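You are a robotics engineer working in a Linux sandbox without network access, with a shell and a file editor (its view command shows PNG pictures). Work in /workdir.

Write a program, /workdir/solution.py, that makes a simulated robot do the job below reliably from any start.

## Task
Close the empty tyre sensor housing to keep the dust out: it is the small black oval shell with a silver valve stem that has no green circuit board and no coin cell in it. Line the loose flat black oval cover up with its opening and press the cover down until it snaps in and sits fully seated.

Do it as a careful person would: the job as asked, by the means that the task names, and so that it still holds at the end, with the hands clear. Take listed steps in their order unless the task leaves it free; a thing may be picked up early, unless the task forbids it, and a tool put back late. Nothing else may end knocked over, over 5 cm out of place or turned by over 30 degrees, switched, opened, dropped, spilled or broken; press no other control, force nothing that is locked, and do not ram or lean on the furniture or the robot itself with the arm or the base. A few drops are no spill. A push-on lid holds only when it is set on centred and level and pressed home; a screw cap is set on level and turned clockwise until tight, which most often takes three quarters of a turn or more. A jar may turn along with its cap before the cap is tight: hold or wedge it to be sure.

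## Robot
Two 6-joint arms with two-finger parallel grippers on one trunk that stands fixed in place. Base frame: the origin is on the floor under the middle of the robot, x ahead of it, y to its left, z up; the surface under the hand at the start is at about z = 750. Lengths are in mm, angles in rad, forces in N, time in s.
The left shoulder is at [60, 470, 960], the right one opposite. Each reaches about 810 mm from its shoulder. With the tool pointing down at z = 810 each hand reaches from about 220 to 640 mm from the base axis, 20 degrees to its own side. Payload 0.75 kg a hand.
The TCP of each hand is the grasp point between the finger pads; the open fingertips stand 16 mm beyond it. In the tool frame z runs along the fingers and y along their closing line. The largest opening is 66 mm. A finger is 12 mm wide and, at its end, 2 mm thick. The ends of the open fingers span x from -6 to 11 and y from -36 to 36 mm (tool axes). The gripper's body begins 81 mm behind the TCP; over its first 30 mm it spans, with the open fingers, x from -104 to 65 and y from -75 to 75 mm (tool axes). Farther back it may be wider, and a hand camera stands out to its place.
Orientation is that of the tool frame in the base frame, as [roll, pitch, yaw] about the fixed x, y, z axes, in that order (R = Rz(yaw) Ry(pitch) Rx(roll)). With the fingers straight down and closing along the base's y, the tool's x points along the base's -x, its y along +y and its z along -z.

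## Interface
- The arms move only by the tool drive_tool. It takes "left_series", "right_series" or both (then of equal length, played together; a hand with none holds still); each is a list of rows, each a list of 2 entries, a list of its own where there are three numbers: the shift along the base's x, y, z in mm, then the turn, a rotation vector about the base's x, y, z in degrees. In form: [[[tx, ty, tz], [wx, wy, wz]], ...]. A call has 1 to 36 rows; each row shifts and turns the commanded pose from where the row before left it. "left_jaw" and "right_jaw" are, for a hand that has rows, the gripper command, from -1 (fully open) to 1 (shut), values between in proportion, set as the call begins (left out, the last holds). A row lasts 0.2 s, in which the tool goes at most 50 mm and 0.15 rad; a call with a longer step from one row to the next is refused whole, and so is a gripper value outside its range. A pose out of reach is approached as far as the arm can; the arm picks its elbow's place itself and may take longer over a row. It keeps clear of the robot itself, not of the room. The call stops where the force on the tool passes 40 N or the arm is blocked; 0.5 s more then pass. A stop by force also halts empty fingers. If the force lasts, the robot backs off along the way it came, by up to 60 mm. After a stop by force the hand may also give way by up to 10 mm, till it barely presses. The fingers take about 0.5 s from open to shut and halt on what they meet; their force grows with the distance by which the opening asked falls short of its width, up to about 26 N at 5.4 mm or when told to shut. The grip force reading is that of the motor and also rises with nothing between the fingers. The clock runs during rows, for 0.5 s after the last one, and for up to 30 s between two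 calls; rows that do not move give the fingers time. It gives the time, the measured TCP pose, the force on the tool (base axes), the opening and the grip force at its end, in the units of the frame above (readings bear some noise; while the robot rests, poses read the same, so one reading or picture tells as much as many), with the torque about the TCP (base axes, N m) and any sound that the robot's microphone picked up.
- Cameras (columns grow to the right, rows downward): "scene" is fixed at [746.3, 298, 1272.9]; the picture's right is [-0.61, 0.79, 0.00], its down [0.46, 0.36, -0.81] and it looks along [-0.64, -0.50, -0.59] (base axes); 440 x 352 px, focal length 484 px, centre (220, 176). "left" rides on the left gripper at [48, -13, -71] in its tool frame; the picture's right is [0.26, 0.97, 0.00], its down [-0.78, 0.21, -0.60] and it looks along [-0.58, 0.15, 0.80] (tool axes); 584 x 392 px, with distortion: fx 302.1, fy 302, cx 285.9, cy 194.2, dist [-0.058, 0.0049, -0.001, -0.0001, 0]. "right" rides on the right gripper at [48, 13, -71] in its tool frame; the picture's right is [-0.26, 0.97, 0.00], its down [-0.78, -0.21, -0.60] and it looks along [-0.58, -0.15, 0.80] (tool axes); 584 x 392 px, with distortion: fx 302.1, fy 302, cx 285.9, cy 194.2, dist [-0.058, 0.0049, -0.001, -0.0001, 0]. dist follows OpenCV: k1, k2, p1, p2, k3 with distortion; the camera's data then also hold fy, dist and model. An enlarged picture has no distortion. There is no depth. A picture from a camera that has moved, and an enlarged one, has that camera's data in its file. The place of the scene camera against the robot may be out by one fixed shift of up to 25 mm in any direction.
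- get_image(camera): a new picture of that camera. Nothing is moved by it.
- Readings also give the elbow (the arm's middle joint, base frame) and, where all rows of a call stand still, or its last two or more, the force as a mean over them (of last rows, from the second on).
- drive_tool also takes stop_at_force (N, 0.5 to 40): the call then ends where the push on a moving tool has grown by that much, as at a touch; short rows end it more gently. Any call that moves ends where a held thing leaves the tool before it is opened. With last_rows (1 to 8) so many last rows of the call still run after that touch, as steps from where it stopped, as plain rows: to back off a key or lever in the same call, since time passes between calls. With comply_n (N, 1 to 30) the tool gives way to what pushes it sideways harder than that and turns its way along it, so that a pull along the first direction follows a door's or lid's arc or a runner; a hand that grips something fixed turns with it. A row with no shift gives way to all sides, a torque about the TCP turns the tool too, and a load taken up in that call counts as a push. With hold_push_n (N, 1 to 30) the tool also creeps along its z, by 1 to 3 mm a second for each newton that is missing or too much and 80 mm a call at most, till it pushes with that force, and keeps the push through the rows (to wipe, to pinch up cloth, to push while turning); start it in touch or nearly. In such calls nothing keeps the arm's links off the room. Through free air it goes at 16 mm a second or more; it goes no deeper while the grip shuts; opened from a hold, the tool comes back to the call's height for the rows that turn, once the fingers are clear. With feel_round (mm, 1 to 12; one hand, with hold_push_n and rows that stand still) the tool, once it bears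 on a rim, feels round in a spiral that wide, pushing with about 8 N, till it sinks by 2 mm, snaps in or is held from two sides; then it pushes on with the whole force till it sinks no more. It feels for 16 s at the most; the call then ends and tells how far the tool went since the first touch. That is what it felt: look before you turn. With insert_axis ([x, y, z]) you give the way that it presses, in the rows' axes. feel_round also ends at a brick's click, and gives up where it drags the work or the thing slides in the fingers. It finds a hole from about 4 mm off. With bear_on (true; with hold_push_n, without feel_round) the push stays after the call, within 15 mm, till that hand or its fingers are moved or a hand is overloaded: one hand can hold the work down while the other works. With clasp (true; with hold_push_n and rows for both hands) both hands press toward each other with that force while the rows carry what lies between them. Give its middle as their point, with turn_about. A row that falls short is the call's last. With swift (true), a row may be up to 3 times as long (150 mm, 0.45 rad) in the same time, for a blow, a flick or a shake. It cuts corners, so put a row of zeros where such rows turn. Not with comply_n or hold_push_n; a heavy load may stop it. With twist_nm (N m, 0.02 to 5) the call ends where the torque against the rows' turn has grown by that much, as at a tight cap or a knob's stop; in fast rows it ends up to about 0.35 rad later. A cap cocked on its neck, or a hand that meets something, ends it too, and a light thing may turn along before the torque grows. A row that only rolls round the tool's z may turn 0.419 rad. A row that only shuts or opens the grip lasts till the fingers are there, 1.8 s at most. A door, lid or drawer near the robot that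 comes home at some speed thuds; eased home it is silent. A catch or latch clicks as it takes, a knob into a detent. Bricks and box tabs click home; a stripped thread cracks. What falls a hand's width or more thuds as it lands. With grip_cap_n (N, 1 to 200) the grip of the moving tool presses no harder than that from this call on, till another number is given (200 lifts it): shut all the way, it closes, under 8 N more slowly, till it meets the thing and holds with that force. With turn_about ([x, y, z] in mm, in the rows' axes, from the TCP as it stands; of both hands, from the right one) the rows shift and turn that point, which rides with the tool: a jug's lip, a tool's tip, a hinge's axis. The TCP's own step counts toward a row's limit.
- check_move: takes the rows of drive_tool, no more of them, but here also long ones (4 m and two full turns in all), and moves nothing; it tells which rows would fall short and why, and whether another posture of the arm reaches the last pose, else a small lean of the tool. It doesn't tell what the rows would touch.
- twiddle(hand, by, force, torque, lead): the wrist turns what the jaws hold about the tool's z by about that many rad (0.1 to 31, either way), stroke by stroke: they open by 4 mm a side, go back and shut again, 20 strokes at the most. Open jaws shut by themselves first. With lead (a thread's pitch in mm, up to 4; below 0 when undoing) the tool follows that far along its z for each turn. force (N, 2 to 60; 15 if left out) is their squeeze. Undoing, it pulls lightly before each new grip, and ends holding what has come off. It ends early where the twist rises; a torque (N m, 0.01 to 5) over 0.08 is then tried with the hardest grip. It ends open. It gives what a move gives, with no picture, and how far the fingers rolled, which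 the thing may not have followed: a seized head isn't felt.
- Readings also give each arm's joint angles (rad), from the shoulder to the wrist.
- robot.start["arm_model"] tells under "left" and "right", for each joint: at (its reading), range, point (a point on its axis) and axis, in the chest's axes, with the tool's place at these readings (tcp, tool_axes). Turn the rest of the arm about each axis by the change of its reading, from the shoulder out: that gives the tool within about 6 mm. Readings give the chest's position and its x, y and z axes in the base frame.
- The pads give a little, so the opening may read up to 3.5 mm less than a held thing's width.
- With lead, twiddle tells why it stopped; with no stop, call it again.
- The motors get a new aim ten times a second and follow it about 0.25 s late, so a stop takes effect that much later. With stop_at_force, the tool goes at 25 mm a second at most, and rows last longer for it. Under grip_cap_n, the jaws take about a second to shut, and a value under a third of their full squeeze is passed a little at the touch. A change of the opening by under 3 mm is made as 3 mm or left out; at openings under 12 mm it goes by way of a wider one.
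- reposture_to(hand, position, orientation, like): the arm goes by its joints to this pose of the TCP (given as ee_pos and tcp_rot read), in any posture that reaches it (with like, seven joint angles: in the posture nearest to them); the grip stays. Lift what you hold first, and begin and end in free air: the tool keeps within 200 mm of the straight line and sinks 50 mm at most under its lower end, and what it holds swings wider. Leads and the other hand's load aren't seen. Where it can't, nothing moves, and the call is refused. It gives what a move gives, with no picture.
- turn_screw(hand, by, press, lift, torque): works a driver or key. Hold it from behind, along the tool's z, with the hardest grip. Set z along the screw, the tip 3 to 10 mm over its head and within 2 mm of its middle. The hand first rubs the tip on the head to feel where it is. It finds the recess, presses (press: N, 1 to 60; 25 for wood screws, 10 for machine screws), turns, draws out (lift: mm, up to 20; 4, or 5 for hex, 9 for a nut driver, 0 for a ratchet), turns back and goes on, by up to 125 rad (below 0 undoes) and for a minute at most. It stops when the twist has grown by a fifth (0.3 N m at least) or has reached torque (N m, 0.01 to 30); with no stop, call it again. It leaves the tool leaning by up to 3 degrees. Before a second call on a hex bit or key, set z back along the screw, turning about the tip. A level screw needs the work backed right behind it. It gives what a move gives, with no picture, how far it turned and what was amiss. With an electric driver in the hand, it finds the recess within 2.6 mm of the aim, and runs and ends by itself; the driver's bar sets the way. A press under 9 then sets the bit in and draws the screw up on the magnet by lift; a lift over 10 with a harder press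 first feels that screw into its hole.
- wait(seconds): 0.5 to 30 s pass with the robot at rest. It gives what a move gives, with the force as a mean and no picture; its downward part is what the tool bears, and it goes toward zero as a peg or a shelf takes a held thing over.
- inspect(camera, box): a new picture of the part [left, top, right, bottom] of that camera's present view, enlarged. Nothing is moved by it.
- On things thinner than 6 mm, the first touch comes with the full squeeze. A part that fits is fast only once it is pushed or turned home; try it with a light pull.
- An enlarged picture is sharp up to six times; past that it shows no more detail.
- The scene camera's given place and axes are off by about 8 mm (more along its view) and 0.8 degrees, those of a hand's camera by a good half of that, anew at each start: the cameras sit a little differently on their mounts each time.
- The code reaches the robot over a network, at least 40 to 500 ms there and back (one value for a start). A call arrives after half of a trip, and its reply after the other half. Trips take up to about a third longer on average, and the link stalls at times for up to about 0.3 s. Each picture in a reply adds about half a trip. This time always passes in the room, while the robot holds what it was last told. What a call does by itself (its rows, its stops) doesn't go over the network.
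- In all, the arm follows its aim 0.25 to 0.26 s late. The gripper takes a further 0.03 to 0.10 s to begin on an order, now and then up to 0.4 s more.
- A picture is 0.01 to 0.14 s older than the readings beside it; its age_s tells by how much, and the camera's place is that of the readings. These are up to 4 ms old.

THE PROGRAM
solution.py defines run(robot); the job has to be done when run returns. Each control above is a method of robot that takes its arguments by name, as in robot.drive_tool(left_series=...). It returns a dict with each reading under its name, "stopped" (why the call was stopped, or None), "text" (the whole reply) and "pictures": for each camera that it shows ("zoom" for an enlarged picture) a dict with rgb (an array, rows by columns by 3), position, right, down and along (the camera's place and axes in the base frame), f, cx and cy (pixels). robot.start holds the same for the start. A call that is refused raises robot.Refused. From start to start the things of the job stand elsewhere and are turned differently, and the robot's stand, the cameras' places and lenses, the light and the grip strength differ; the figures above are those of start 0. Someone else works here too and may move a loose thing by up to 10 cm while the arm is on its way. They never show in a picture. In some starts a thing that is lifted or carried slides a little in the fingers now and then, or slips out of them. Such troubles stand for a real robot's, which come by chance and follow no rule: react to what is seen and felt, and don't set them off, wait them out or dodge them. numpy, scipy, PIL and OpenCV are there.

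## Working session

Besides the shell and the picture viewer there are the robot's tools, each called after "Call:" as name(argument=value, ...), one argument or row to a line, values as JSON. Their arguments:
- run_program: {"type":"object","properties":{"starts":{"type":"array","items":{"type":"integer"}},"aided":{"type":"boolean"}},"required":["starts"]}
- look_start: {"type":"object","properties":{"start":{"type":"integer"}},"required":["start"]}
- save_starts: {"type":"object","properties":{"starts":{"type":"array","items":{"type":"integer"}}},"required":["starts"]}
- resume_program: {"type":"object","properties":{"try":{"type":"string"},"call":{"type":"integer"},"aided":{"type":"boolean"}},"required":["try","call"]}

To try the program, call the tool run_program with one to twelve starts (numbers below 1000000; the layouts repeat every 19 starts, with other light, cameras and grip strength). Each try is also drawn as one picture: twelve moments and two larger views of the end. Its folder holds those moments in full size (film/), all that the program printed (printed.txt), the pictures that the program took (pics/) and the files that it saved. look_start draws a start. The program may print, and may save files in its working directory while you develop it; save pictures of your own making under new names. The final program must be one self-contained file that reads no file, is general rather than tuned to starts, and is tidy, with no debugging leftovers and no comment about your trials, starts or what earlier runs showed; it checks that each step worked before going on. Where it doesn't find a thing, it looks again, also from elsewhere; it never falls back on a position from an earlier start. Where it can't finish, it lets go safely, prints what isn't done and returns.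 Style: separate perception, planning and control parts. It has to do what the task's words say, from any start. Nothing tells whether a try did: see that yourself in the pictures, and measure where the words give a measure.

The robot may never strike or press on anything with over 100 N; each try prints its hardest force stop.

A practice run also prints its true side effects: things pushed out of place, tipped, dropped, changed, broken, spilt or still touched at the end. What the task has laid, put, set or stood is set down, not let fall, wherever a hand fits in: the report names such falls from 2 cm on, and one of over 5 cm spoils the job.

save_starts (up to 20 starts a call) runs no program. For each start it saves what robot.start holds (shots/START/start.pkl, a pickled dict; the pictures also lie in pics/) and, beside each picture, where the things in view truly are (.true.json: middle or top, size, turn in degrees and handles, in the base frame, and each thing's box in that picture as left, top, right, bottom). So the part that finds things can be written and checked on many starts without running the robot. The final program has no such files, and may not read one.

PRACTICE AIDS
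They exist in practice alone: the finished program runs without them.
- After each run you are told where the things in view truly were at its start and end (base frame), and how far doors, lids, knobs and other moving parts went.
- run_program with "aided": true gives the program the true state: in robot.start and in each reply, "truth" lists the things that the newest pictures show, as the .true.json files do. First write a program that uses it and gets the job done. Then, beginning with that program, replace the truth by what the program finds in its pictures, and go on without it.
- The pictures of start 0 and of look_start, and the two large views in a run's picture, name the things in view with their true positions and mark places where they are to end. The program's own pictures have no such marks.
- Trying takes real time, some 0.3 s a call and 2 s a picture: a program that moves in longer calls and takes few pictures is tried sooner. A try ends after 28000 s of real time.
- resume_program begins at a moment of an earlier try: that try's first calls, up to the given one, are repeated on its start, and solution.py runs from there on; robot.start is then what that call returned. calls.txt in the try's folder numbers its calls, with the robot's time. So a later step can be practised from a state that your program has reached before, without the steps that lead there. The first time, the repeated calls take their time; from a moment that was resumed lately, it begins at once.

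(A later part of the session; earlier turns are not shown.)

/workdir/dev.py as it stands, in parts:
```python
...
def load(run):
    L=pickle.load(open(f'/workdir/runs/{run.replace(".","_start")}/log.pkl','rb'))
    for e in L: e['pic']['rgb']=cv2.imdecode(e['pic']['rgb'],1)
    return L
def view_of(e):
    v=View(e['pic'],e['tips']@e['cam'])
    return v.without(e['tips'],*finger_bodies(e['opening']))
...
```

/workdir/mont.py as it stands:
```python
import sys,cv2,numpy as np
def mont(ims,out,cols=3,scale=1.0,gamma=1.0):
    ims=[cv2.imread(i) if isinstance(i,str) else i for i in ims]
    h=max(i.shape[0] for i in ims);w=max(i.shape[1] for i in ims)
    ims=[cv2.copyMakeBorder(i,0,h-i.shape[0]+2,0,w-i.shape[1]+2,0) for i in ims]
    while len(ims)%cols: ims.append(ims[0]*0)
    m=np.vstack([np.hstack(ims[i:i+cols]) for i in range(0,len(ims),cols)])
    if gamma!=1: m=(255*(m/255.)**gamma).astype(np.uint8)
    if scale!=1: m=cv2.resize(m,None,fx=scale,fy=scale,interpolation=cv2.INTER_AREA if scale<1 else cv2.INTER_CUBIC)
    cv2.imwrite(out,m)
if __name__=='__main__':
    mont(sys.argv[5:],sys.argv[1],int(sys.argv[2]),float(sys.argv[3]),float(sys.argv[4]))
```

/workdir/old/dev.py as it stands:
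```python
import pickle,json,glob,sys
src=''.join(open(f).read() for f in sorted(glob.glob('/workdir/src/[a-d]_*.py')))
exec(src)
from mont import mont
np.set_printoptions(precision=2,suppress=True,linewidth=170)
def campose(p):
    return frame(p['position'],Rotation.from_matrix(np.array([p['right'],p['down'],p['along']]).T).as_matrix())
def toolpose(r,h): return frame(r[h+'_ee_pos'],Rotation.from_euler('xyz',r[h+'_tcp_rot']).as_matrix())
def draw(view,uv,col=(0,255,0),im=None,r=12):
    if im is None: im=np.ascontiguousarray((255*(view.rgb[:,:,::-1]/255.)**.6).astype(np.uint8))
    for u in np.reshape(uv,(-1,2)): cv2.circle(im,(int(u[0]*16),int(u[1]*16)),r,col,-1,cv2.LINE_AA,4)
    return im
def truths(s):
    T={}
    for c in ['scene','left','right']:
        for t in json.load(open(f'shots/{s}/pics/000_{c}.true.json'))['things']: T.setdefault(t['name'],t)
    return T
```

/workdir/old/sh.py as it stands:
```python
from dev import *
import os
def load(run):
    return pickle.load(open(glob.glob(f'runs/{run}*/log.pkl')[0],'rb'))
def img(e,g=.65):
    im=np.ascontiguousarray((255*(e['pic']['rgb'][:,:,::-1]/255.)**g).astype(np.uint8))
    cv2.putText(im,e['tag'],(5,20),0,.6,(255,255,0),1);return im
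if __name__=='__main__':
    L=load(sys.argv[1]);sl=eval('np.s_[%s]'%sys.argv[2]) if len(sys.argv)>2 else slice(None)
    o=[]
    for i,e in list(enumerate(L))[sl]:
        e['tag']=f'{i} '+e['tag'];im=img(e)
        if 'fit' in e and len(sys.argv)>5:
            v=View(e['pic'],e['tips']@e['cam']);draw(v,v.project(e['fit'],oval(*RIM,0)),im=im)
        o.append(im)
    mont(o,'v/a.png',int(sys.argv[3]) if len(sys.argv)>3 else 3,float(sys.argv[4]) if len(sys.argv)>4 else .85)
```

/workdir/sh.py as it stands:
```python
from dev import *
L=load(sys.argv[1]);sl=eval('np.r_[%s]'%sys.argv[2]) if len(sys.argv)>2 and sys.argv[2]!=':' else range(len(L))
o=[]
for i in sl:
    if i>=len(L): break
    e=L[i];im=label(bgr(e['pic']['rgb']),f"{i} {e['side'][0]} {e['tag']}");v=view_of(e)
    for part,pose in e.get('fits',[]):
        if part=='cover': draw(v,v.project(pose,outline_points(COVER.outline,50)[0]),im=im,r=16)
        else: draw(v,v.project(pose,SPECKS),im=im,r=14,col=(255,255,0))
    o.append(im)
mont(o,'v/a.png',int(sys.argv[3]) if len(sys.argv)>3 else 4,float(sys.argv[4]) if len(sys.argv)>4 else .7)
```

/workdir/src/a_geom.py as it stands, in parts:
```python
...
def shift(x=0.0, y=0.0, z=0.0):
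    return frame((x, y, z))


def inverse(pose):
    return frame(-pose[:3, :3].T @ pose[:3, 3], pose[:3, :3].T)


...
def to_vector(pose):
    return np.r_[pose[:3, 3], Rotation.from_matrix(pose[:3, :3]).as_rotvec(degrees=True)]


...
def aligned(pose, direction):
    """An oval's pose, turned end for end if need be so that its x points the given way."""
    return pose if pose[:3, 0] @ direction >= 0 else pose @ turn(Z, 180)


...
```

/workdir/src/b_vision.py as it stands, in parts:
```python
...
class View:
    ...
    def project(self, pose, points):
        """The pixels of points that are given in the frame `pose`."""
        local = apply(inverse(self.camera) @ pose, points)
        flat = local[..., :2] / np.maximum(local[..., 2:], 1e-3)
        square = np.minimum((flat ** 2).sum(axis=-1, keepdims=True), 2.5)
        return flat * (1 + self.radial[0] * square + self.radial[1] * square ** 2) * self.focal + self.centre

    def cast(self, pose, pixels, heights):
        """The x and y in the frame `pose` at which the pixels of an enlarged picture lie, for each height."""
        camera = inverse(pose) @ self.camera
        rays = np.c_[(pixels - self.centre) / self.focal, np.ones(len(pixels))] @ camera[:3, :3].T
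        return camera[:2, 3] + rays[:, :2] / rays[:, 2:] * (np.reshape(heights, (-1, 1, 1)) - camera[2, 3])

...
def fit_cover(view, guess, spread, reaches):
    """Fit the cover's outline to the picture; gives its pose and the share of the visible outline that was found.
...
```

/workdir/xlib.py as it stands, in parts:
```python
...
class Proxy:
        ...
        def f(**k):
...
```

```bash
cd /workdir; cat dev.py; cat xlib.py; python3 sh.py 066.367 12,14,15,21 4 1.0
```

```text
import pickle,json,glob,sys
src=''.join(open(f).read() for f in sorted(glob.glob('/workdir/src/[a-z]_*.py')))
exec(src)
from mont import mont
np.set_printoptions(precision=2,suppress=True,linewidth=190)
def toolpose(r,h): return frame(r[h+'_ee_pos'],Rotation.from_euler('xyz',r[h+'_tcp_rot']).as_matrix())
def bgr(rgb,g=.65): return np.ascontiguousarray((255*(np.nan_to_num(rgb)[:,:,::-1]/255.)**g).astype(np.uint8))
def draw(view,uv,col=(0,255,0),im=None,r=12):
    if im is None: im=bgr(view.rgb)
    for u in np.reshape(uv,(-1,2)): cv2.circle(im,(int(u[0]*16),int(u[1]*16)),r,col,-1,cv2.LINE_AA,4)
    return im
def truths(s):
    T={}
    for c in ['scene','left','right']:
        for t in json.load(open(f'shots/{s}/pics/000_{c}.true.json'))['things']: T.setdefault(t['name'],t)
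    return T
def load(run):
    L=pickle.load(open(f'/workdir/runs/{run.replace(".","_start")}/log.pkl','rb'))
    for e in L: e['pic']['rgb']=cv2.imdecode(e['pic']['rgb'],1)
    return L
def view_of(e):
    v=View(e['pic'],e['tips']@e['cam'])
    return v.without(e['tips'],*finger_bodies(e['opening']))
def label(im,t): cv2.putText(im,t,(5,20),0,.6,(255,255,0),1);return im

import pickle,time,inspect as _i,traceback
np.set_printoptions(precision=2,suppress=True,linewidth=190)
LOG=[]
DBG=open('dbg.txt','w')
def note(*a): print(*a,file=DBG,flush=True)
def where(): return '<'.join(f.function for f in _i.stack(0)[2:9] if f.function not in('close_up','run','w','sight','f','<module>','_run_code','_run_module_code','_run_module_as_main','run_path','close_housing','main'))[:40]
_view=Hand.view
def _logged_view(self,picture):
    v=_view(self,picture)
    ok,jpg=cv2.imencode('.png',picture['rgb'])
    LOG.append(dict(tag=where(),pic=dict(picture,rgb=jpg),tips=self.tips,tool=self.tool,cam=self.mount,opening=self.opening,side=self.side,held=self.held,truth=getattr(self.robot,'truth',None),fits=[],call=getattr(self.robot,'calls',0),skew=self.skew,poses={p.name:q for p,q in JOB[0].poses.items()} if JOB else {}))
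    v.entry=LOG[-1];v.index=len(LOG)-1
    return v
Hand.view=_logged_view
JOB=[]
_init=Job.__init__
def init(self,robot): _init(self,robot);JOB.append(self)
Job.__init__=init
def said(view,name,pose,q):
    if hasattr(view,'entry'):
        e=view.entry;e['fits'].append((name,pose))
        note(f"[{view.index}] c{e['call']} {e['side'][0]} {e['tag'][:18]} {name[:4]} {q} rel",to_vector(inverse(e['tips'])@pose),'abs',pose[:3,3].round(1),round(heading(pose),1),to_vector(inverse(level(pose))@pose)[3:5].round(1))
_fit=fit_cover
def fit_cover(view,*a,**k):
    pose,share=_fit(view,*a,**k)
    if _i.stack(0)[1].function not in('locate_cover','locate_held_cover','best_resting_fit','has_slid','<listcomp>'): said(view,'cover',pose,f'{share:.2f}')
    view.shares=getattr(view,'shares',[])+[round(float(share),2)]
    return pose,share
_lc=locate_cover
def locate_cover(view,*a,**k):
    pose=_lc(view,*a,**k)
    if pose is None: note(f'[{view.index}] no cover',view.shares)
    else: said(view,'cover',pose,max(view.shares))
    return pose
LOCATE[COVER]=locate_cover
_br=locate_resting_cover
def locate_resting_cover(view,*a,**k):
    pose=_br(view,*a,**k)
    if pose is None: note(f'[{view.index}] no resting cover')
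    else: said(view,'cover',pose,'mark')
    return pose
LOCATE[RESTING_COVER]=locate_resting_cover
_bs=locate_seated_cover
def locate_seated_cover(view,*a,**k):
    pose=_bs(view,*a,**k)
    if pose is None: note(f'[{view.index}] no seated cover')
    else: said(view,'cover',pose,'seat')
    return pose
LOCATE[SEATED_COVER]=locate_seated_cover
_gp=grip_place
def grip_place(h,c):
    p=_gp(h,c);note('    grip_place',p,to_vector(inverse(h)@c),p is not None and finger_room(h,c@shift(p)));return p
_hs=has_slid
def has_slid(view,pose):
    r=_hs(view,pose)
    if r or view.shares[-2]<.85: note(f'[{view.index}] slid',r,view.shares)
    return r
_match=match_housing
def match_housing(view,*a,**k):
    pose,m,v=_match(view,*a,**k);said(view,'housing',pose,f'{m.sum()}/{v.sum()}');return pose,m,v
def spy(cls,name,after):
    f=getattr(cls,name)
    def w(self,*a,**k):
        t0=self.tips if hasattr(self,'tips') else None
        r=f(self,*a,**k);note('   ',name,*after(self,t0,r,a,k));return r
    setattr(cls,name,w)
_fr=follow_rim
def follow_rim(view,rim,guess,reach):
    p=_fr(view,rim,guess,reach)
    if p is not None: said(view,'housing',p,f'rim d {to_vector(inverse(guess)@p)[:2]}')
    else: note(f'[{view.index}] rim lost')
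    return p
spy(Arm,'press_harder',lambda s,t,r,a,k:(a[0],'moved',difference(s.tips,t),'z',round(s.tips[2,3],2),s.reply.get(s.side+'_wrist_force')))
spy(Arm,'touch',lambda s,t,r,a,k:('moved',difference(s.tips,t),'z',round(s.tips[2,3],2),s.reply.get(s.side+'_mean force')))
spy(Arm,'grip',lambda s,t,r,a,k:(a[0],'->',s.opening,difference(s.tips,t)[:3]))
spy(Arm,'withdraw',lambda s,t,r,a,k:(round(s.tips[2,3]),difference(s.tips,t)))
spy(Arm,'travel',lambda s,t,r,a,k:(s.side[0],a[0][:3,3].round(),round(heading(a[0])),'err',difference(s.tips,a[0]).round(1)))
spy(Arm,'settle',lambda s,t,r,a,k:(s.robot.calls,difference(a[0],s.tips)))
_sinit=Setback.__init__
def sinit(self,*a): _sinit(self,*a);note('SETBACK',*a)
Setback.__init__=sinit
class Proxy:
    def __init__(s,r): s.r=r;s.start=r.start;s.Refused=r.Refused;s.truth=None;s.calls=0;s.last={}
    def __getattr__(s,n):
        def f(**k):
            a=getattr(s.r,n)(**k);s.calls+=1
            if a.get('truth'):
                s.truth=[t for t in a['truth'] if t['name'] in('sensor cover','empty sensor housing')]
                for t in s.truth:
                    d=(t['centre'],t['yaw'],t.get('tilt'),t['foot_top_z'])
                    o=s.last.get(t['name'])
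                    if not o or (n in('inspect','get_image') and o!=d) or (t['name'][0]=='e' and o!=d): s.last[t['name']]=d;note('      truth',t['name'][-7:],*d)
            ex=[l for l in a['text'].split('\n') if l.startswith(('heard','stopped'))]
            if ex or a['stopped']: note('   call',s.calls,n,ex,a['stopped'])
            return a
        return f
def dump(): pickle.dump(LOG,open('log.pkl','wb'))
STEPS=[]
_pj=Arm.push_joints
def push_joints(self,change,*a,**k):
    q0=self.joints.copy();t0=self.tips;_pj(self,change,*a,**k)
    STEPS.append(dict(side=self.side,q0=q0,change=change.copy(),qc=self.linkage.joints_for(self.command,self.joints),q=self.joints.copy(),who=_i.stack(0)[1].function,call=self.robot.calls,move=difference(self.tips,t0),z=self.tips[2,3]))
Arm.push_joints=push_joints
def dump(): pickle.dump(LOG,open('log.pkl','wb'));pickle.dump(STEPS,open('steps.pkl','wb'))
_lh=locate_held_cover
def locate_held_cover(view,tips,guess):
    p=_lh(view,tips,guess)
    if p is None: note(f'[{view.index}] no held cover',view.shares)
    else: said(view,'cover',tips@p,view.shares)
    return p
```

View /workdir/v/a.png

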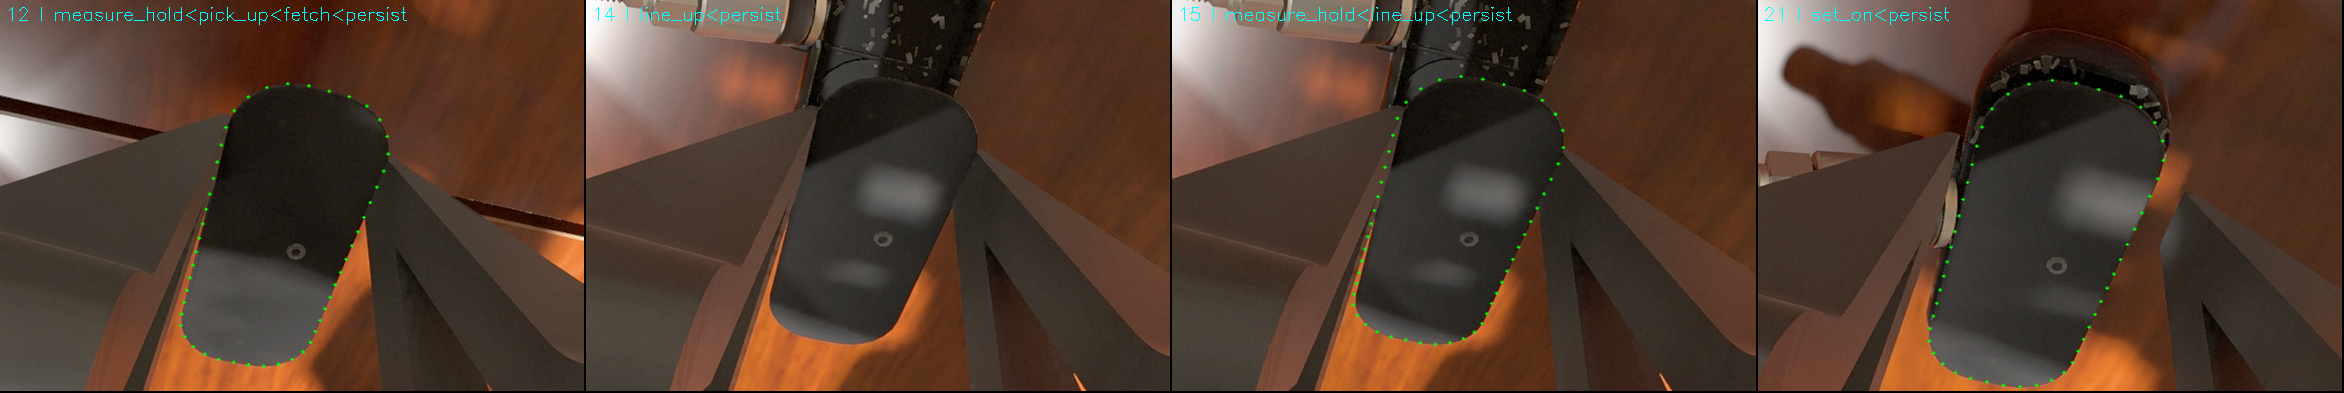

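```bash
cd /workdir; cat > t37.py <<'EOF'
from dev import *
import os
from multiprocessing import Pool
def job(f):
    run=f.split('/')[1].replace('_start','.')
    out=[]
    try: L=pickle.load(open(f,'rb'))
    except Exception as ex: return out
    for i,e in enumerate(L):
        if not e['tag'].startswith('set_on') or 'housing' not in e.get('poses',{}): continue
        e['pic']['rgb']=cv2.imdecode(e['pic']['rgb'],1)
        v=view_of(e);h=aligned(e['poses']['housing'],e['tips'][:3,0])
        c0,s0=fit_cover(v,h@shift(z=2.5),[2,2,.1,.2,.2,3],(3,1.5,.7,.5))
        c1,s1=fit_cover(v,h@shift(z=2.5),[2,2,1.5,1,1.5,3],(3,1.5,.7,.5))
        r=[]
        for c in(c0,c1):
            ends=v.cast(h,v.project(c,np.outer([32.5,-32.5],X)),2.5)[0]
            r+=[ends[0,0]-32.5,ends[1,0]+32.5,ends[0,1],ends[1,1]]
        out.append((run,i,s0,s1,(inverse(h)@c0)[0,3],*r,*to_vector(inverse(h)@c1)))
    return out
fs=[f for f in sorted(glob.glob('runs/*/log.pkl')) if int(f[5:8])>=44]
with Pool(8) as p: R=sum(p.map(job,fs),[])
for r in R: print(r[0],r[1],np.array(r[2:5]),np.array(r[5:9]),np.array(r[9:13]),np.array(r[13:]))
A=np.array([r[2:] for r in R if r[0][:3]!='059' and r[0]!='066.367'])
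print(A.mean(0),A.std(0))
EOF
nproc; time python3 t37.py
```

```text
2
044.0 54 [ 0.78  0.78 -0.8 ] [-0.88 -0.61 -0.17  0.54] [-0.71 -0.86 -0.51  0.53] [ 0.64 -0.39  4.86  0.79 -1.73 -1.18]
044.10 43 [ 0.84  0.91 -0.6 ] [-0.69 -0.36 -0.08 -0.25] [-0.59 -0.52 -0.19 -0.3 ] [-0.04 -0.01  3.67  0.67 -1.24  0.35]
044.14 43 [ 0.82  0.81 -0.4 ] [-0.54  0.43 -0.47 -0.03] [-0.58  0.52 -0.37 -0.14] [-0.3  -0.26  2.59  0.8  -1.49 -0.38]
045.1 37 [ 0.75  0.81 -0.21] [-0.22 -0.4   0.2  -0.16] [-0.04 -0.76  0.25 -0.21] [ 0.67 -0.12  4.1   0.28 -0.55  0.35]
045.10 41 [ 0.83  0.84 -0.8 ] [-0.75 -1.21 -0.47 -0.36] [-0.61 -1.47 -0.53 -0.38] [-0.23 -0.24  3.69  0.43 -0.02 -0.13]
045.16 45 [ 0.76  0.72 -0.11] [-0.26  0.4  -0.07 -0.92] [-0.27  0.42 -0.05 -1.  ] [-0.1  -0.52  2.46  1.54 -0.76  0.71]
045.18 37 [ 0.69  0.75 -0.53] [-0.62 -0.31 -0.19 -0.42] [-0.48 -0.54 -0.17 -0.4 ] [ 0.45 -0.59  4.15  1.33 -1.28 -0.02]
045.3 63 [ 0.65  0.79 -1.14] [-1.17 -1.16  1.12  1.58] [-0.9  -1.88  1.1   1.18] [-0.59  1.02  3.45  5.16  0.37 -0.04]
045.4 38 [0.51 0.7  1.03] [ 1.14 -0.03 -0.71  0.52] [ 2.06 -0.77 -0.58  0.53] [ 3.31 -0.51  5.32 -0.79  0.38 -0.88]
045.5 35 [ 0.67  0.78 -0.88] [-0.96 -0.73  0.65  0.42] [-0.91 -0.84  0.63  0.53] [-0.43  0.66  3.3  -0.17 -0.76  0.16]
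045.6 53 [0.7  0.78 0.95] [ 1.22 -0.63 -0.07  0.05] [ 1.83 -1.45 -0.09  0.2 ] [ 2.55 -0.25  5.25 -0.43  1.43 -0.09]
045.9 38 [ 0.66  0.74 -0.35] [-0.42 -0.06  0.29 -0.59] [-0.45  0.02 -0.08 -0.31] [ 0.9  -0.42  4.69 -0.18 -2.32 -0.04]
046.100 16 [ 0.82  0.82 -1.03] [-1.12 -0.84  0.77  0.49] [-0.99 -1.11  0.75  0.55] [-0.43  0.78  3.61 -0.66 -0.84  0.26]
046.102 31 [ 0.61  0.62 -0.86] [-0.84 -0.96 -0.25 -0.18] [-0.77 -2.52 -0.21  0.05] [-0.53 -0.22  3.66 -2.86  1.03 -0.07]
046.103 29 [ 0.85  0.84 -0.68] [-0.64 -0.82  0.18 -0.04] [-0.64 -0.81  0.18 -0.04] [-0.74  0.08  2.41  0.03  0.27  0.23]
046.104 55 [ 0.65  0.77 -0.28] [-0.38 -0.1  -0.37  0.19] [-0.39 -0.03 -0.33 -0.24] [ 0.25 -0.39  3.36  1.96 -1.08 -0.2 ]
046.105 17 [ 0.79  0.81 -0.66] [-0.71 -0.64 -0.5  -0.33] [-0.51 -0.7  -0.53 -0.45] [-0.2  -0.44  3.06  1.65 -0.24 -0.04]
046.106 41 [ 0.91  0.91 -0.62] [-0.62 -0.51  0.18  0.05] [-0.68 -0.38  0.2   0.02] [-0.94  0.19  1.9   0.43  0.15  0.18]
046.107 31 [ 0.8   0.82 -0.95] [-1.11 -0.45 -0.79  0.29] [-0.95 -0.76 -0.68  0.22] [ 0.19 -0.28  4.43  0.1  -1.88 -0.82]
046.108 26 [ 0.84  0.82 -0.06] [-0.3   0.95 -0.27 -0.08] [-0.4   1.16 -0.27  0.01] [ 0.02 -0.13  2.53 -0.52 -1.81 -0.43]
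046.109 47 [0.88 0.88 0.03] [ 0.01  0.22 -0.57 -0.53] [-0.1   0.42 -0.55 -0.67] [-0.43 -0.35  1.61  0.71  0.15  0.14]
046.110 27 [ 0.84  0.84 -1.01] [-0.95 -1.3   0.41 -0.03] [-0.9  -1.39  0.41 -0.04] [-0.86  0.13  2.78  0.08  0.33  0.45]
046.111 40 [0.53 0.85 0.11] [-0.04  0.43  0.78 -1.19] [-0.2   0.84  0.11 -0.48] [ 1.49 -0.42  4.69 -0.15 -2.78  0.21]
047.101 23 [ 0.72  0.81 -0.69] [-0.82 -0.46 -0.26  0.24] [ 1.58 -0.97 -0.3   0.34] [ 2.59 -0.29  5.49 -1.03  0.49 -0.49]
047.22 22 [ 0.64  0.84 -0.51] [-0.54 -0.3   0.03 -0.22] [-0.65 -0.04 -0.5   0.34] [ 0.13 -0.18  3.58 -1.01 -1.59 -0.9 ]
047.5 16 [ 0.8   0.86 -0.9 ] [-1.01 -0.64  0.47  0.24] [-0.81 -1.03  0.52  0.31] [ 0.05  0.57  4.16 -0.77 -1.19  0.28]
048.112 27 [ 0.71  0.71 -0.52] [-0.54 -0.32  0.45  0.23] [-0.62 -0.17  0.45  0.1 ] [-0.89  0.35  1.79  1.1   0.09  0.32]
048.113 22 [ 0.72  0.75 -0.47] [-0.59  0.08 -0.14 -0.13] [-0.47 -0.09 -0.28 -0.18] [ 0.56 -0.42  4.19  1.44 -1.93 -0.28]
048.114 22 [ 0.69  0.7  -1.07] [-1.07 -1.14 -0.01 -0.03] [-0.84 -1.51 -0.48  0.19] [ 0.77 -0.53  5.74  0.34 -1.91 -0.79]
048.115 22 [0.68 0.79 1.03] [ 1.24  0.01 -0.64  0.24] [ 1.54 -0.32 -0.59  0.26] [ 1.76 -0.29  3.7  -0.43  1.17 -0.61]
048.116 55 [ 0.72  0.78 -0.64] [-0.7  -0.55  0.11  0.33] [-0.57 -0.85  0.11  0.44] [-0.08  0.38  3.69 -1.84 -0.78 -0.23]
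048.117 27 [ 0.78  0.81 -0.2 ] [-0.23  0.09 -0.57  0.3 ] [-0.37  0.39 -0.59  0.43] [-0.62 -0.04  1.62 -1.45 -0.12 -0.91]
048.118 55 [ 0.56  0.72 -0.54] [-0.75 -0.   -0.42  0.23] [-0.79  0.08 -0.23 -0.11] [-0.11 -0.29  3.36  1.08 -1.8  -0.33]
048.119 16 [ 0.82  0.84 -0.61] [-0.75 -0.1   0.55  0.8 ] [-0.68 -0.2   0.57  0.83] [-0.25  0.77  3.07 -0.99 -1.09 -0.12]
048.120 43 [0.78 0.84 1.61] [ 1.98  0.11 -0.15 -0.41] [ 2.49 -0.3  -0.18 -0.38] [ 2.43 -0.41  3.56  0.22  2.18  0.44]
048.121 34 [ 0.79  0.84 -0.44] [-0.54  0.01 -0.26  0.  ] [-0.6   0.11 -0.29 -0.13] [-0.41 -0.21  2.55  0.99 -0.95 -0.23]
048.122 129 [ 0.89  0.89 -0.75] [-0.8  -0.61  0.36 -0.07] [-0.79 -0.65  0.33 -0.04] [-0.6   0.12  2.74 -0.29 -0.34  0.29]
048.123 22 [ 0.76  0.82 -0.64] [-0.75 -0.2  -0.49 -0.23] [-0.77 -0.23 -0.19 -0.2 ] [ 0.19 -0.27  4.34  0.69 -2.43 -0.08]
049.140 54 [ 0.36  0.7  -1.36] [-1.3  -1.85 -0.48 -0.11] [-0.68 -3.74 -0.54 -0.09] [ 1.41 -0.6   7.45 -3.43 -0.44 -0.41]
049.144 32 [ 0.91  0.93 -0.63] [-0.61 -0.87  0.67  0.48] [-0.53 -1.05  0.67  0.46] [-0.35  0.47  2.98  0.47  0.12  0.2 ]
049.145 51 [ 0.83  0.82 -0.3 ] [-0.37 -0.03  0.2   0.58] [-0.48  0.16  0.18  0.47] [-0.74  0.38  1.8   0.94 -0.18 -0.27]
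049.146 26 [ 0.76  0.81 -1.  ] [-1.26 -0.13 -0.24  0.15] [-1.25 -0.14 -0.21  0.11] [-0.59 -0.11  3.1   0.23 -1.75 -0.47]
049.159 49 [0.77 0.78 0.52] [ 0.11  2.06 -0.44  0.09] [ 0.07  2.16 -0.47  0.06] [ 0.71 -0.22  2.66  0.44 -2.53 -0.8 ]
049.163 44 [ 0.92  0.92 -0.05] [ 0.   -0.16 -1.46  1.37] [-0.1   0.07 -1.46  1.4 ] [-0.59  0.1   1.62 -0.42  0.59 -2.45]
049.164 46 [ 0.76  0.76 -0.72] [-0.81 -0.24  0.28  0.16] [-0.86 -0.11  0.27  0.15] [-0.86  0.25  2.15  0.21 -0.61  0.05]
049.165 40 [ 0.73  0.76 -0.83] [-0.96 -0.38 -0.43  0.12] [-0.94 -0.39 -0.45  0.03] [-0.61 -0.23  2.83  1.16 -0.96 -0.49]
050.0 92 [ 0.72  0.72 -0.63] [-0.71 -0.5  -0.6   0.92] [-0.62 -0.75 -0.69  0.85] [ 0.28 -0.16  4.24  0.79 -1.3  -1.51]
050.1 42 [ 0.78  0.82 -0.01] [-0.03 -0.15 -0.1   0.03] [ 0.06 -0.39 -0.03 -0.08] [ 0.6  -0.2   3.68  0.66 -0.51 -0.02]
050.10 35 [ 0.78  0.84 -0.71] [-0.79 -0.78 -0.28 -0.47] [-0.33 -0.85 -0.39 -0.58] [ 0.14 -0.27  3.48  1.12 -0.25  0.23]
050.14 52 [ 0.86  0.88 -0.16] [-0.22  0.34 -0.4   0.03] [-0.34  0.63 -0.39  0.09] [-0.45 -0.06  1.73 -0.83 -0.47 -0.49]
050.18 41 [ 0.71  0.83 -0.55] [-0.68 -0.24 -0.34  0.16] [ 1.69 -0.74 -0.12  0.06] [ 2.81 -0.29  5.66  0.89  0.23 -0.14]
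050.3 163 [ 0.68  0.66 -0.49] [-0.47 -0.43  0.45  0.4 ] [-0.54 -0.26  0.43  0.33] [-1.05  0.48  1.53  0.42  0.43  0.13]
050.4 46 [ 0.65  0.71 -0.75] [-0.85 -0.62 -0.29  0.33] [-0.76 -0.67 -0.31 -0.03] [-0.36 -0.25  3.19  1.51 -0.73 -0.32]
050.5 45 [ 0.63  0.72 -0.78] [-0.7  -1.02 -0.2   0.44] [-0.94 -0.43  0.53  0.24] [ 0.11  0.6   4.11  0.43 -1.94  0.52]
050.6 93 [ 0.77  0.77 -0.74] [-0.73 -1.01 -0.   -0.03] [-0.43 -1.18 -0.58 -0.28] [ 0.98 -0.76  5.57  1.48 -1.81 -0.43]
050.8 99 [ 0.83  0.82 -0.83] [-0.91 -0.36  0.36 -0.03] [-1.01 -0.12  0.38 -0.1 ] [-1.28  0.28  1.55  0.54 -0.3   0.39]
050.9 122 [ 0.68  0.76 -0.72] [-0.77 -0.53 -0.12 -0.05] [-0.68 -0.66 -0.43  0.07] [ 0.3  -0.44  4.31  0.43 -1.51 -0.64]
051.0 247 [0.61 0.81 0.36] [ 0.48 -0.34 -0.24  0.16] [ 1.91 -1.04 -0.47  0.16] [ 3.19 -0.63  5.6   0.79  0.6  -0.45]
051.1 49 [ 0.84  0.81 -0.25] [-0.22 -0.45 -0.33 -0.5 ] [ 1.13 -0.79 -0.37 -0.5 ] [ 1.34 -0.57  3.59  0.5   1.11  0.25]
051.14 47 [0.77 0.78 0.17] [ 0.1   1.   -0.19 -0.71] [-0.13  1.58 -0.16 -0.86] [-0.83 -0.11 -0.05  1.49  0.45  0.7 ]
051.16 40 [ 0.7   0.71 -0.67] [-0.78 -0.3  -0.27 -0.11] [-0.79 -0.28 -0.1  -0.36] [-0.49 -0.27  2.74  1.54 -0.76  0.11]
051.18 54 [0.64 0.76 0.  ] [ 0.12 -0.5   0.14  0.01] [ 1.2  -0.76  0.14 -0.1 ] [ 1.13 -0.07  3.25  1.74  1.73  0.38]
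051.3 59 [ 0.69  0.72 -0.54] [-0.52 -0.56  0.49  0.11] [-0.61 -0.38  0.5  -0.02] [-1.06  0.34  1.61  0.93  0.45  0.51]
051.4 46 [ 0.64  0.65 -0.3 ] [-0.3  -0.47 -0.23  0.71] [ 0.25 -0.65 -0.38  0.78] [ 0.49  0.09  3.37 -0.34  0.3  -0.98]
051.8 318 [ 0.81  0.81 -1.11] [-1.09 -1.08  0.24 -0.36] [-1.19 -0.87  0.25 -0.42] [-1.58  0.02  1.56  0.33  0.43  0.64]
051.9 120 [ 0.31  0.79 -2.34] [-2.6  -1.45 -0.04  0.67] [-2.67 -0.25 -0.01  0.14] [ 0.49 -0.46  6.76  4.71 -5.98 -0.62]
051.9 252 [ 0.41  0.82 -2.95] [-3.25 -2.14 -1.21  1.5 ] [-3.28 -1.57  0.09 -0.06] [ 0.18 -0.34  7.1   5.4  -5.1  -0.03]
051.9 329 [ 0.61  0.82 -0.39] [-0.45 -0.17 -0.1  -0.06] [-0.53 -0.04 -0.27 -0.32] [ 0.49 -0.43  4.04  0.95 -1.8  -0.1 ]
052.0 131 [ 0.69  0.76 -0.49] [-0.58 -0.39  0.65  0.27] [ 1.42 -0.54 -0.14  0.09] [ 3.11 -0.42  6.32  1.72 -0.92 -0.28]
052.1 67 [0.76 0.78 0.11] [ 0.14 -0.27  0.26  0.07] [ 0.6  -0.56  0.25 -0.01] [ 0.89 -0.    3.58  0.44  0.44  0.27]
052.14 52 [ 0.41  0.91 -1.91] [-2.08 -1.09 -0.89  1.52] [-2.31 -0.29  0.11  0.17] [-0.92 -0.04  4.75  4.81 -4.86 -0.26]
052.14 126 [ 0.88  0.9  -0.39] [-0.55  0.81 -0.43 -0.1 ] [-0.76  1.32 -0.42 -0.01] [-0.87 -0.08  1.19 -0.71 -1.42 -0.52]
052.16 42 [ 0.7   0.67 -0.64] [-0.75 -0.29 -0.29  0.12] [-0.76 -0.28 -0.14 -0.16] [-0.58 -0.16  2.56  1.21 -0.59 -0.09]
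052.18 180 [0.71 0.8  1.09] [ 1.29  0.06 -0.57 -0.03] [ 1.61 -0.29 -0.41 -0.03] [ 2.28 -0.44  4.64  0.68  0.5  -0.28]
052.4 52 [ 0.77  0.72 -0.41] [-0.59  0.23 -0.29 -0.59] [-0.57  0.19 -0.21 -0.56] [ 0.16 -0.49  3.39  0.23 -1.6   0.12]
052.5 108 [0.44 0.74 0.09] [ 0.08 -0.01  0.01  0.55] [ 0.5  -4.97  0.22  0.49] [ 1.52 -0.33  7.   -1.79  2.62  0.22]
052.6 65 [0.8  0.78 1.14] [1.28 0.25 0.36 0.44] [ 1.62 -0.05  0.03  0.34] [ 2.55 -0.07  5.12  0.53 -0.29 -0.29]
052.8 173 [ 0.79  0.79 -0.18] [-0.21  0.03  0.82  0.15] [-0.28  0.18  0.82  0.13] [-0.5   0.55  1.86  0.12 -0.03  0.61]
052.9 95 [ 0.62  0.62 -0.34] [-0.32 -0.42 -0.14 -0.29] [-0.42 -0.21 -0.13 -0.51] [-0.59 -0.27  2.14  1.    0.05  0.34]
054.201 31 [ 0.93  0.93 -0.43] [-0.47 -0.14 -0.06 -0.21] [-0.51 -0.05 -0.05 -0.25] [-0.63 -0.08  2.08  0.63 -0.18  0.15]
054.202 33 [ 0.55  0.79 -0.4 ] [-0.32 -0.71 -0.1  -0.14] [-0.11 -5.07 -0.18  0.23] [-0.12 -0.17  4.59 -3.68  4.21  0.16]
054.212 23 [ 0.76  0.81 -0.42] [-0.49 -0.03 -0.53  0.34] [-0.55  0.11 -0.74  0.57] [-0.19 -0.11  2.85 -0.79 -1.07 -1.25]
054.213 24 [0.49 0.74 0.39] [ 0.47 -0.1  -0.33 -0.2 ] [ 1.14 -0.15 -0.19 -0.12] [ 1.4  -0.28  3.68 -0.05  0.61  0.01]
054.214 16 [ 0.59  0.77 -0.72] [-0.87 -0.26  0.6   0.25] [-1.02  0.11  0.26  0.06] [-0.04  0.3   3.86  0.52 -2.58  0.45]
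054.215 35 [0.71 0.79 0.84] [ 0.96 -0.25 -0.5  -0.08] [ 1.63 -1.06 -0.5  -0.16] [ 2.56 -0.67  5.38  0.37  0.53 -0.23]
054.216 37 [ 0.86  0.86 -0.17] [-0.24  0.26 -0.01  0.66] [-0.32  0.46  0.03  0.52] [-0.49  0.36  1.74  1.07 -0.32 -0.47]
054.217 44 [ 0.88  0.87 -0.85] [-0.86 -0.71  0.29  0.12] [-0.91 -0.6   0.31  0.06] [-1.07  0.25  2.05  0.4   0.01  0.22]
057.235 36 [ 0.69  0.74 -1.13] [-1.14 -1.19 -0.05 -0.11] [ 1.19 -1.37 -0.42 -0.28] [ 1.91 -0.71  5.3   0.66  0.6  -0.04]
058.11 59 [ 0.87  0.86 -0.39] [-0.39 -0.31  0.34  0.32] [-0.44 -0.18  0.35  0.31] [-0.63  0.39  2.03 -0.14  0.11  0.05]
058.12 41 [ 0.86  0.86 -0.88] [-0.86 -0.8   0.05 -0.18] [-0.97 -0.56  0.07 -0.25] [-1.43  0.02  1.71  0.29  0.19  0.31]
058.17 79 [ 0.82  0.82 -1.23] [-1.27 -1.03 -0.14 -0.33] [-1.28 -0.99 -0.12 -0.37] [-1.34 -0.21  2.3   0.47 -0.14  0.2 ]
058.2 53 [ 0.74  0.67 -0.22] [-0.17 -0.47  0.12  0.26] [ 0.14 -0.87 -0.75  0.57] [ 1.79 -0.71  6.17  0.21 -1.95 -1.44]
058.7 69 [ 0.75  0.77 -0.43] [-0.5  -0.27 -0.35  1.76] [-0.38 -0.53 -0.7   1.77] [ 0.91  0.21  4.58  0.39 -1.5  -2.37]
059.10 16 [ 0.72  0.91 -2.65] [-2.82 -2.19 -1.55 -2.37] [-2.8  -3.33 -1.61 -2.14] [-1.55 -1.36  5.29 -4.11 -1.95  0.74]
059.10 89 [ 0.78  0.8  -0.22] [-0.1  -0.75 -1.52  0.63] [-0.21 -0.52 -1.52  0.5 ] [-0.62 -0.61  1.83  1.67  1.03 -1.97]
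059.24 16 [ 0.76  0.73 -0.77] [-0.94 -0.27 -2.06  2.44] [-0.7  -0.56 -1.29  1.94] [ 1.49  0.42  6.3   0.79 -3.25 -2.65]
059.29 17 [ 0.79  0.87 -0.56] [-0.64 -0.55 -1.94  1.02] [-0.7  -0.18 -1.86  0.63] [-0.98 -0.7   1.81  2.02 -0.05 -2.21]
059.43 16 [ 0.84  0.85 -0.6 ] [-0.67 -0.38  2.24 -0.72] [-0.69 -0.33  2.25 -0.71] [-0.69  0.75  2.32 -0.74 -0.19  2.63]
059.48 16 [0.82 0.81 0.39] [0.4  0.01 1.24 1.73] [ 1.13 -0.23  1.18  1.73] [ 1.34  1.57  3.49  0.89  0.73 -0.58]
059.5 18 [ 0.76  0.75 -3.2 ] [-3.3  -2.97  2.09 -1.28] [-3.25 -3.04  2.11 -1.38] [-2.92  0.43  2.99  0.94 -0.55  3.15]
059.5 85 [ 0.76  0.77 -1.32] [-1.42 -1.15 -1.72  2.15] [-1.36 -1.27 -1.59  2.03] [-0.72  0.25  3.48  0.56 -0.8  -3.14]
059.62 24 [ 0.79  0.78 -0.89] [-1.01 -0.76  2.99 -2.89] [-1.04 -0.7   2.98 -2.84] [-1.02  0.01  2.16 -0.37  0.21  5.11]
059.67 16 [0.69 0.68 0.1 ] [ 0.26 -0.94 -1.77  1.6 ] [ 1.64 -1.38 -1.69  1.55] [ 1.71  0.02  3.87 -0.03  2.45 -3.02]
061.7 67 [ 0.72  0.72 -0.88] [-0.92 -0.98 -0.14  1.27] [-0.63 -1.35 -0.47  1.12] [ 0.5   0.01  5.01  1.69 -1.43 -1.53]
062.7 68 [0.8  0.82 1.08] [1.22 0.34 0.12 0.08] [ 1.37  0.11  0.07 -0.01] [ 1.36 -0.06  3.05  1.72  1.04  0.23]
064.309 43 [ 0.84  0.86 -0.89] [-0.96 -0.56  0.51  0.67] [-0.9  -0.7   0.49  0.67] [-0.64  0.62  3.1   0.41 -0.95 -0.08]
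065.309 21 [ 0.71  0.85 -0.96] [-0.98 -0.58 -0.88  1.11] [-0.96 -0.58 -0.1   0.76] [-0.25  0.53  4.6  -0.08 -3.03 -0.47]
065.312 28 [ 0.85  0.86 -0.02] [-0.02  0.2   0.41 -0.  ] [-0.11  0.42  0.41 -0.02] [-0.49  0.32  1.6   0.23  0.15  0.41]
065.313 25 [ 0.74  0.75 -0.63] [-0.81  0.1  -0.19 -0.44] [-0.86  0.22 -0.13 -0.49] [-0.32 -0.37  3.06  1.24 -1.93  0.14]
065.314 17 [ 0.82  0.84 -0.7 ] [-0.74 -0.76 -0.25 -0.26] [-0.58 -1.01 -0.3  -0.33] [ 0.02 -0.14  3.74  0.7  -0.56  0.11]
065.315 32 [ 0.91  0.91 -0.89] [-0.9  -0.85  0.26  0.31] [-0.91 -0.81  0.27  0.29] [-0.99  0.3   2.31  0.27  0.04 -0.01]
065.316 32 [ 0.78  0.81 -0.78] [-0.82 -0.44 -0.02 -0.28] [-0.99 -0.12  0.22 -0.48] [-1.91  0.07  0.48  0.92  0.63  0.68]
065.317 87 [0.81 0.82 0.01] [-0.16  0.73  0.26  0.22] [-0.26  0.96  0.27  0.2 ] [-0.37  0.32  1.79 -0.01 -0.79 -0.04]
065.318 32 [ 0.86  0.86 -0.66] [-0.83 -0.2  -0.58 -0.14] [-0.77 -0.33 -0.57 -0.18] [-0.19 -0.46  3.25  0.23 -1.09 -0.47]
065.319 28 [ 0.87  0.86 -0.59] [-0.54 -0.68  0.77  0.35] [-0.6  -0.55  0.77  0.34] [-0.94  0.61  1.93 -0.04  0.39  0.42]
065.320 25 [ 0.62  0.65 -0.33] [-0.41 -0.07 -0.59  0.54] [-0.51  0.2  -0.5  -0.02] [ 0.19 -0.42  3.49  1.96 -1.73 -0.66]
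065.321 29 [ 0.71  0.68 -0.02] [ 0.    0.21 -0.54 -0.8 ] [-0.08  0.43 -0.6  -0.9 ] [-0.74 -0.48  1.01  0.2   0.75  0.4 ]
065.322 26 [0.73 0.83 0.86] [ 1.03 -0.14 -0.37  0.27] [ 1.37 -0.66 -0.19  0.29] [ 2.26 -0.23  5.14  0.26  0.04 -0.41]
066.325 36 [ 0.71  0.73 -0.22] [-0.23 -0.5  -0.76  0.3 ] [ 1.   -0.6  -0.7  -0.09] [ 1.05 -0.47  3.33  1.55  1.19 -0.44]
066.328 16 [ 0.81  0.82 -1.07] [-1.17 -0.76  0.23  0.03] [-1.12 -0.85  0.25 -0.01] [-0.73  0.12  3.15 -0.   -0.92  0.24]
066.329 36 [ 0.82  0.77 -0.62] [-0.52 -1.24  0.64 -0.06] [-0.19 -1.77  0.22  0.1 ] [ 1.09 -0.3   5.77 -0.03 -0.97 -0.03]
066.330 31 [ 0.8   0.79 -0.54] [-0.6  -0.28 -0.07  0.18] [-0.61 -0.27 -0.06  0.14] [-0.56  0.05  2.43  0.11 -0.33 -0.22]
066.333 25 [ 0.79  0.79 -0.19] [-0.14 -0.74 -0.61  0.05] [ 0.16 -1.06 -0.58 -0.01] [ 0.51 -0.05  3.65  0.76  0.37 -0.58]
066.334 32 [ 0.93  0.93 -0.78] [-0.74 -0.81 -0.26  0.56] [-0.81 -0.63 -0.24  0.53] [-1.16  0.25  1.76  0.17  0.47 -0.62]
066.336 27 [ 0.79  0.81 -0.77] [-0.85 -0.27  0.53  0.38] [-0.77 -0.25 -0.04  0.32] [ 0.56 -0.14  4.56  0.11 -2.35 -0.63]
066.344 50 [0.61 0.69 0.63] [ 0.92 -0.81 -1.04  0.34] [ 1.23 -1.33 -0.78  0.15] [ 2.34 -0.76  5.34 -0.02  0.4  -0.74]
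066.348 26 [0.76 0.74 0.32] [ 0.44 -0.31 -0.01  0.39] [ 0.47 -0.4  -0.01  0.45] [ 0.27  0.22  2.51 -0.78  1.04 -0.52]
066.355 26 [ 0.79  0.82 -0.81] [-0.91 -0.2   0.14 -0.16] [-0.96 -0.04 -0.32 -0.22] [ 0.04 -0.43  3.83 -0.2  -2.19 -0.36]
066.367 21 [ 0.92  0.92 -1.78] [-1.64 -2.43 -0.68 -0.45] [-1.47 -2.88 -0.68 -0.43] [-1.08 -0.33  3.66 -0.84  0.61 -0.33]
066.386 29 [ 0.73  0.78 -0.29] [-0.38  0.03  0.13  0.1 ] [-0.2  -0.24  0.43 -0.03] [ 0.93  0.51  4.45 -0.79 -1.61  0.64]
[ 0.74  0.79 -0.43 -0.47 -0.36 -0.08  0.14 -0.28 -0.51 -0.1   0.07  0.21 -0.09  3.48  0.44 -0.57 -0.17] [0.12 0.07 0.65 0.72 0.56 0.45 0.48 0.94 0.95 0.42 0.43 1.12 0.37 1.46 1.28 1.39 0.56]
real	0m7.158s
user	0m8.694s
sys	0m3.934s
```

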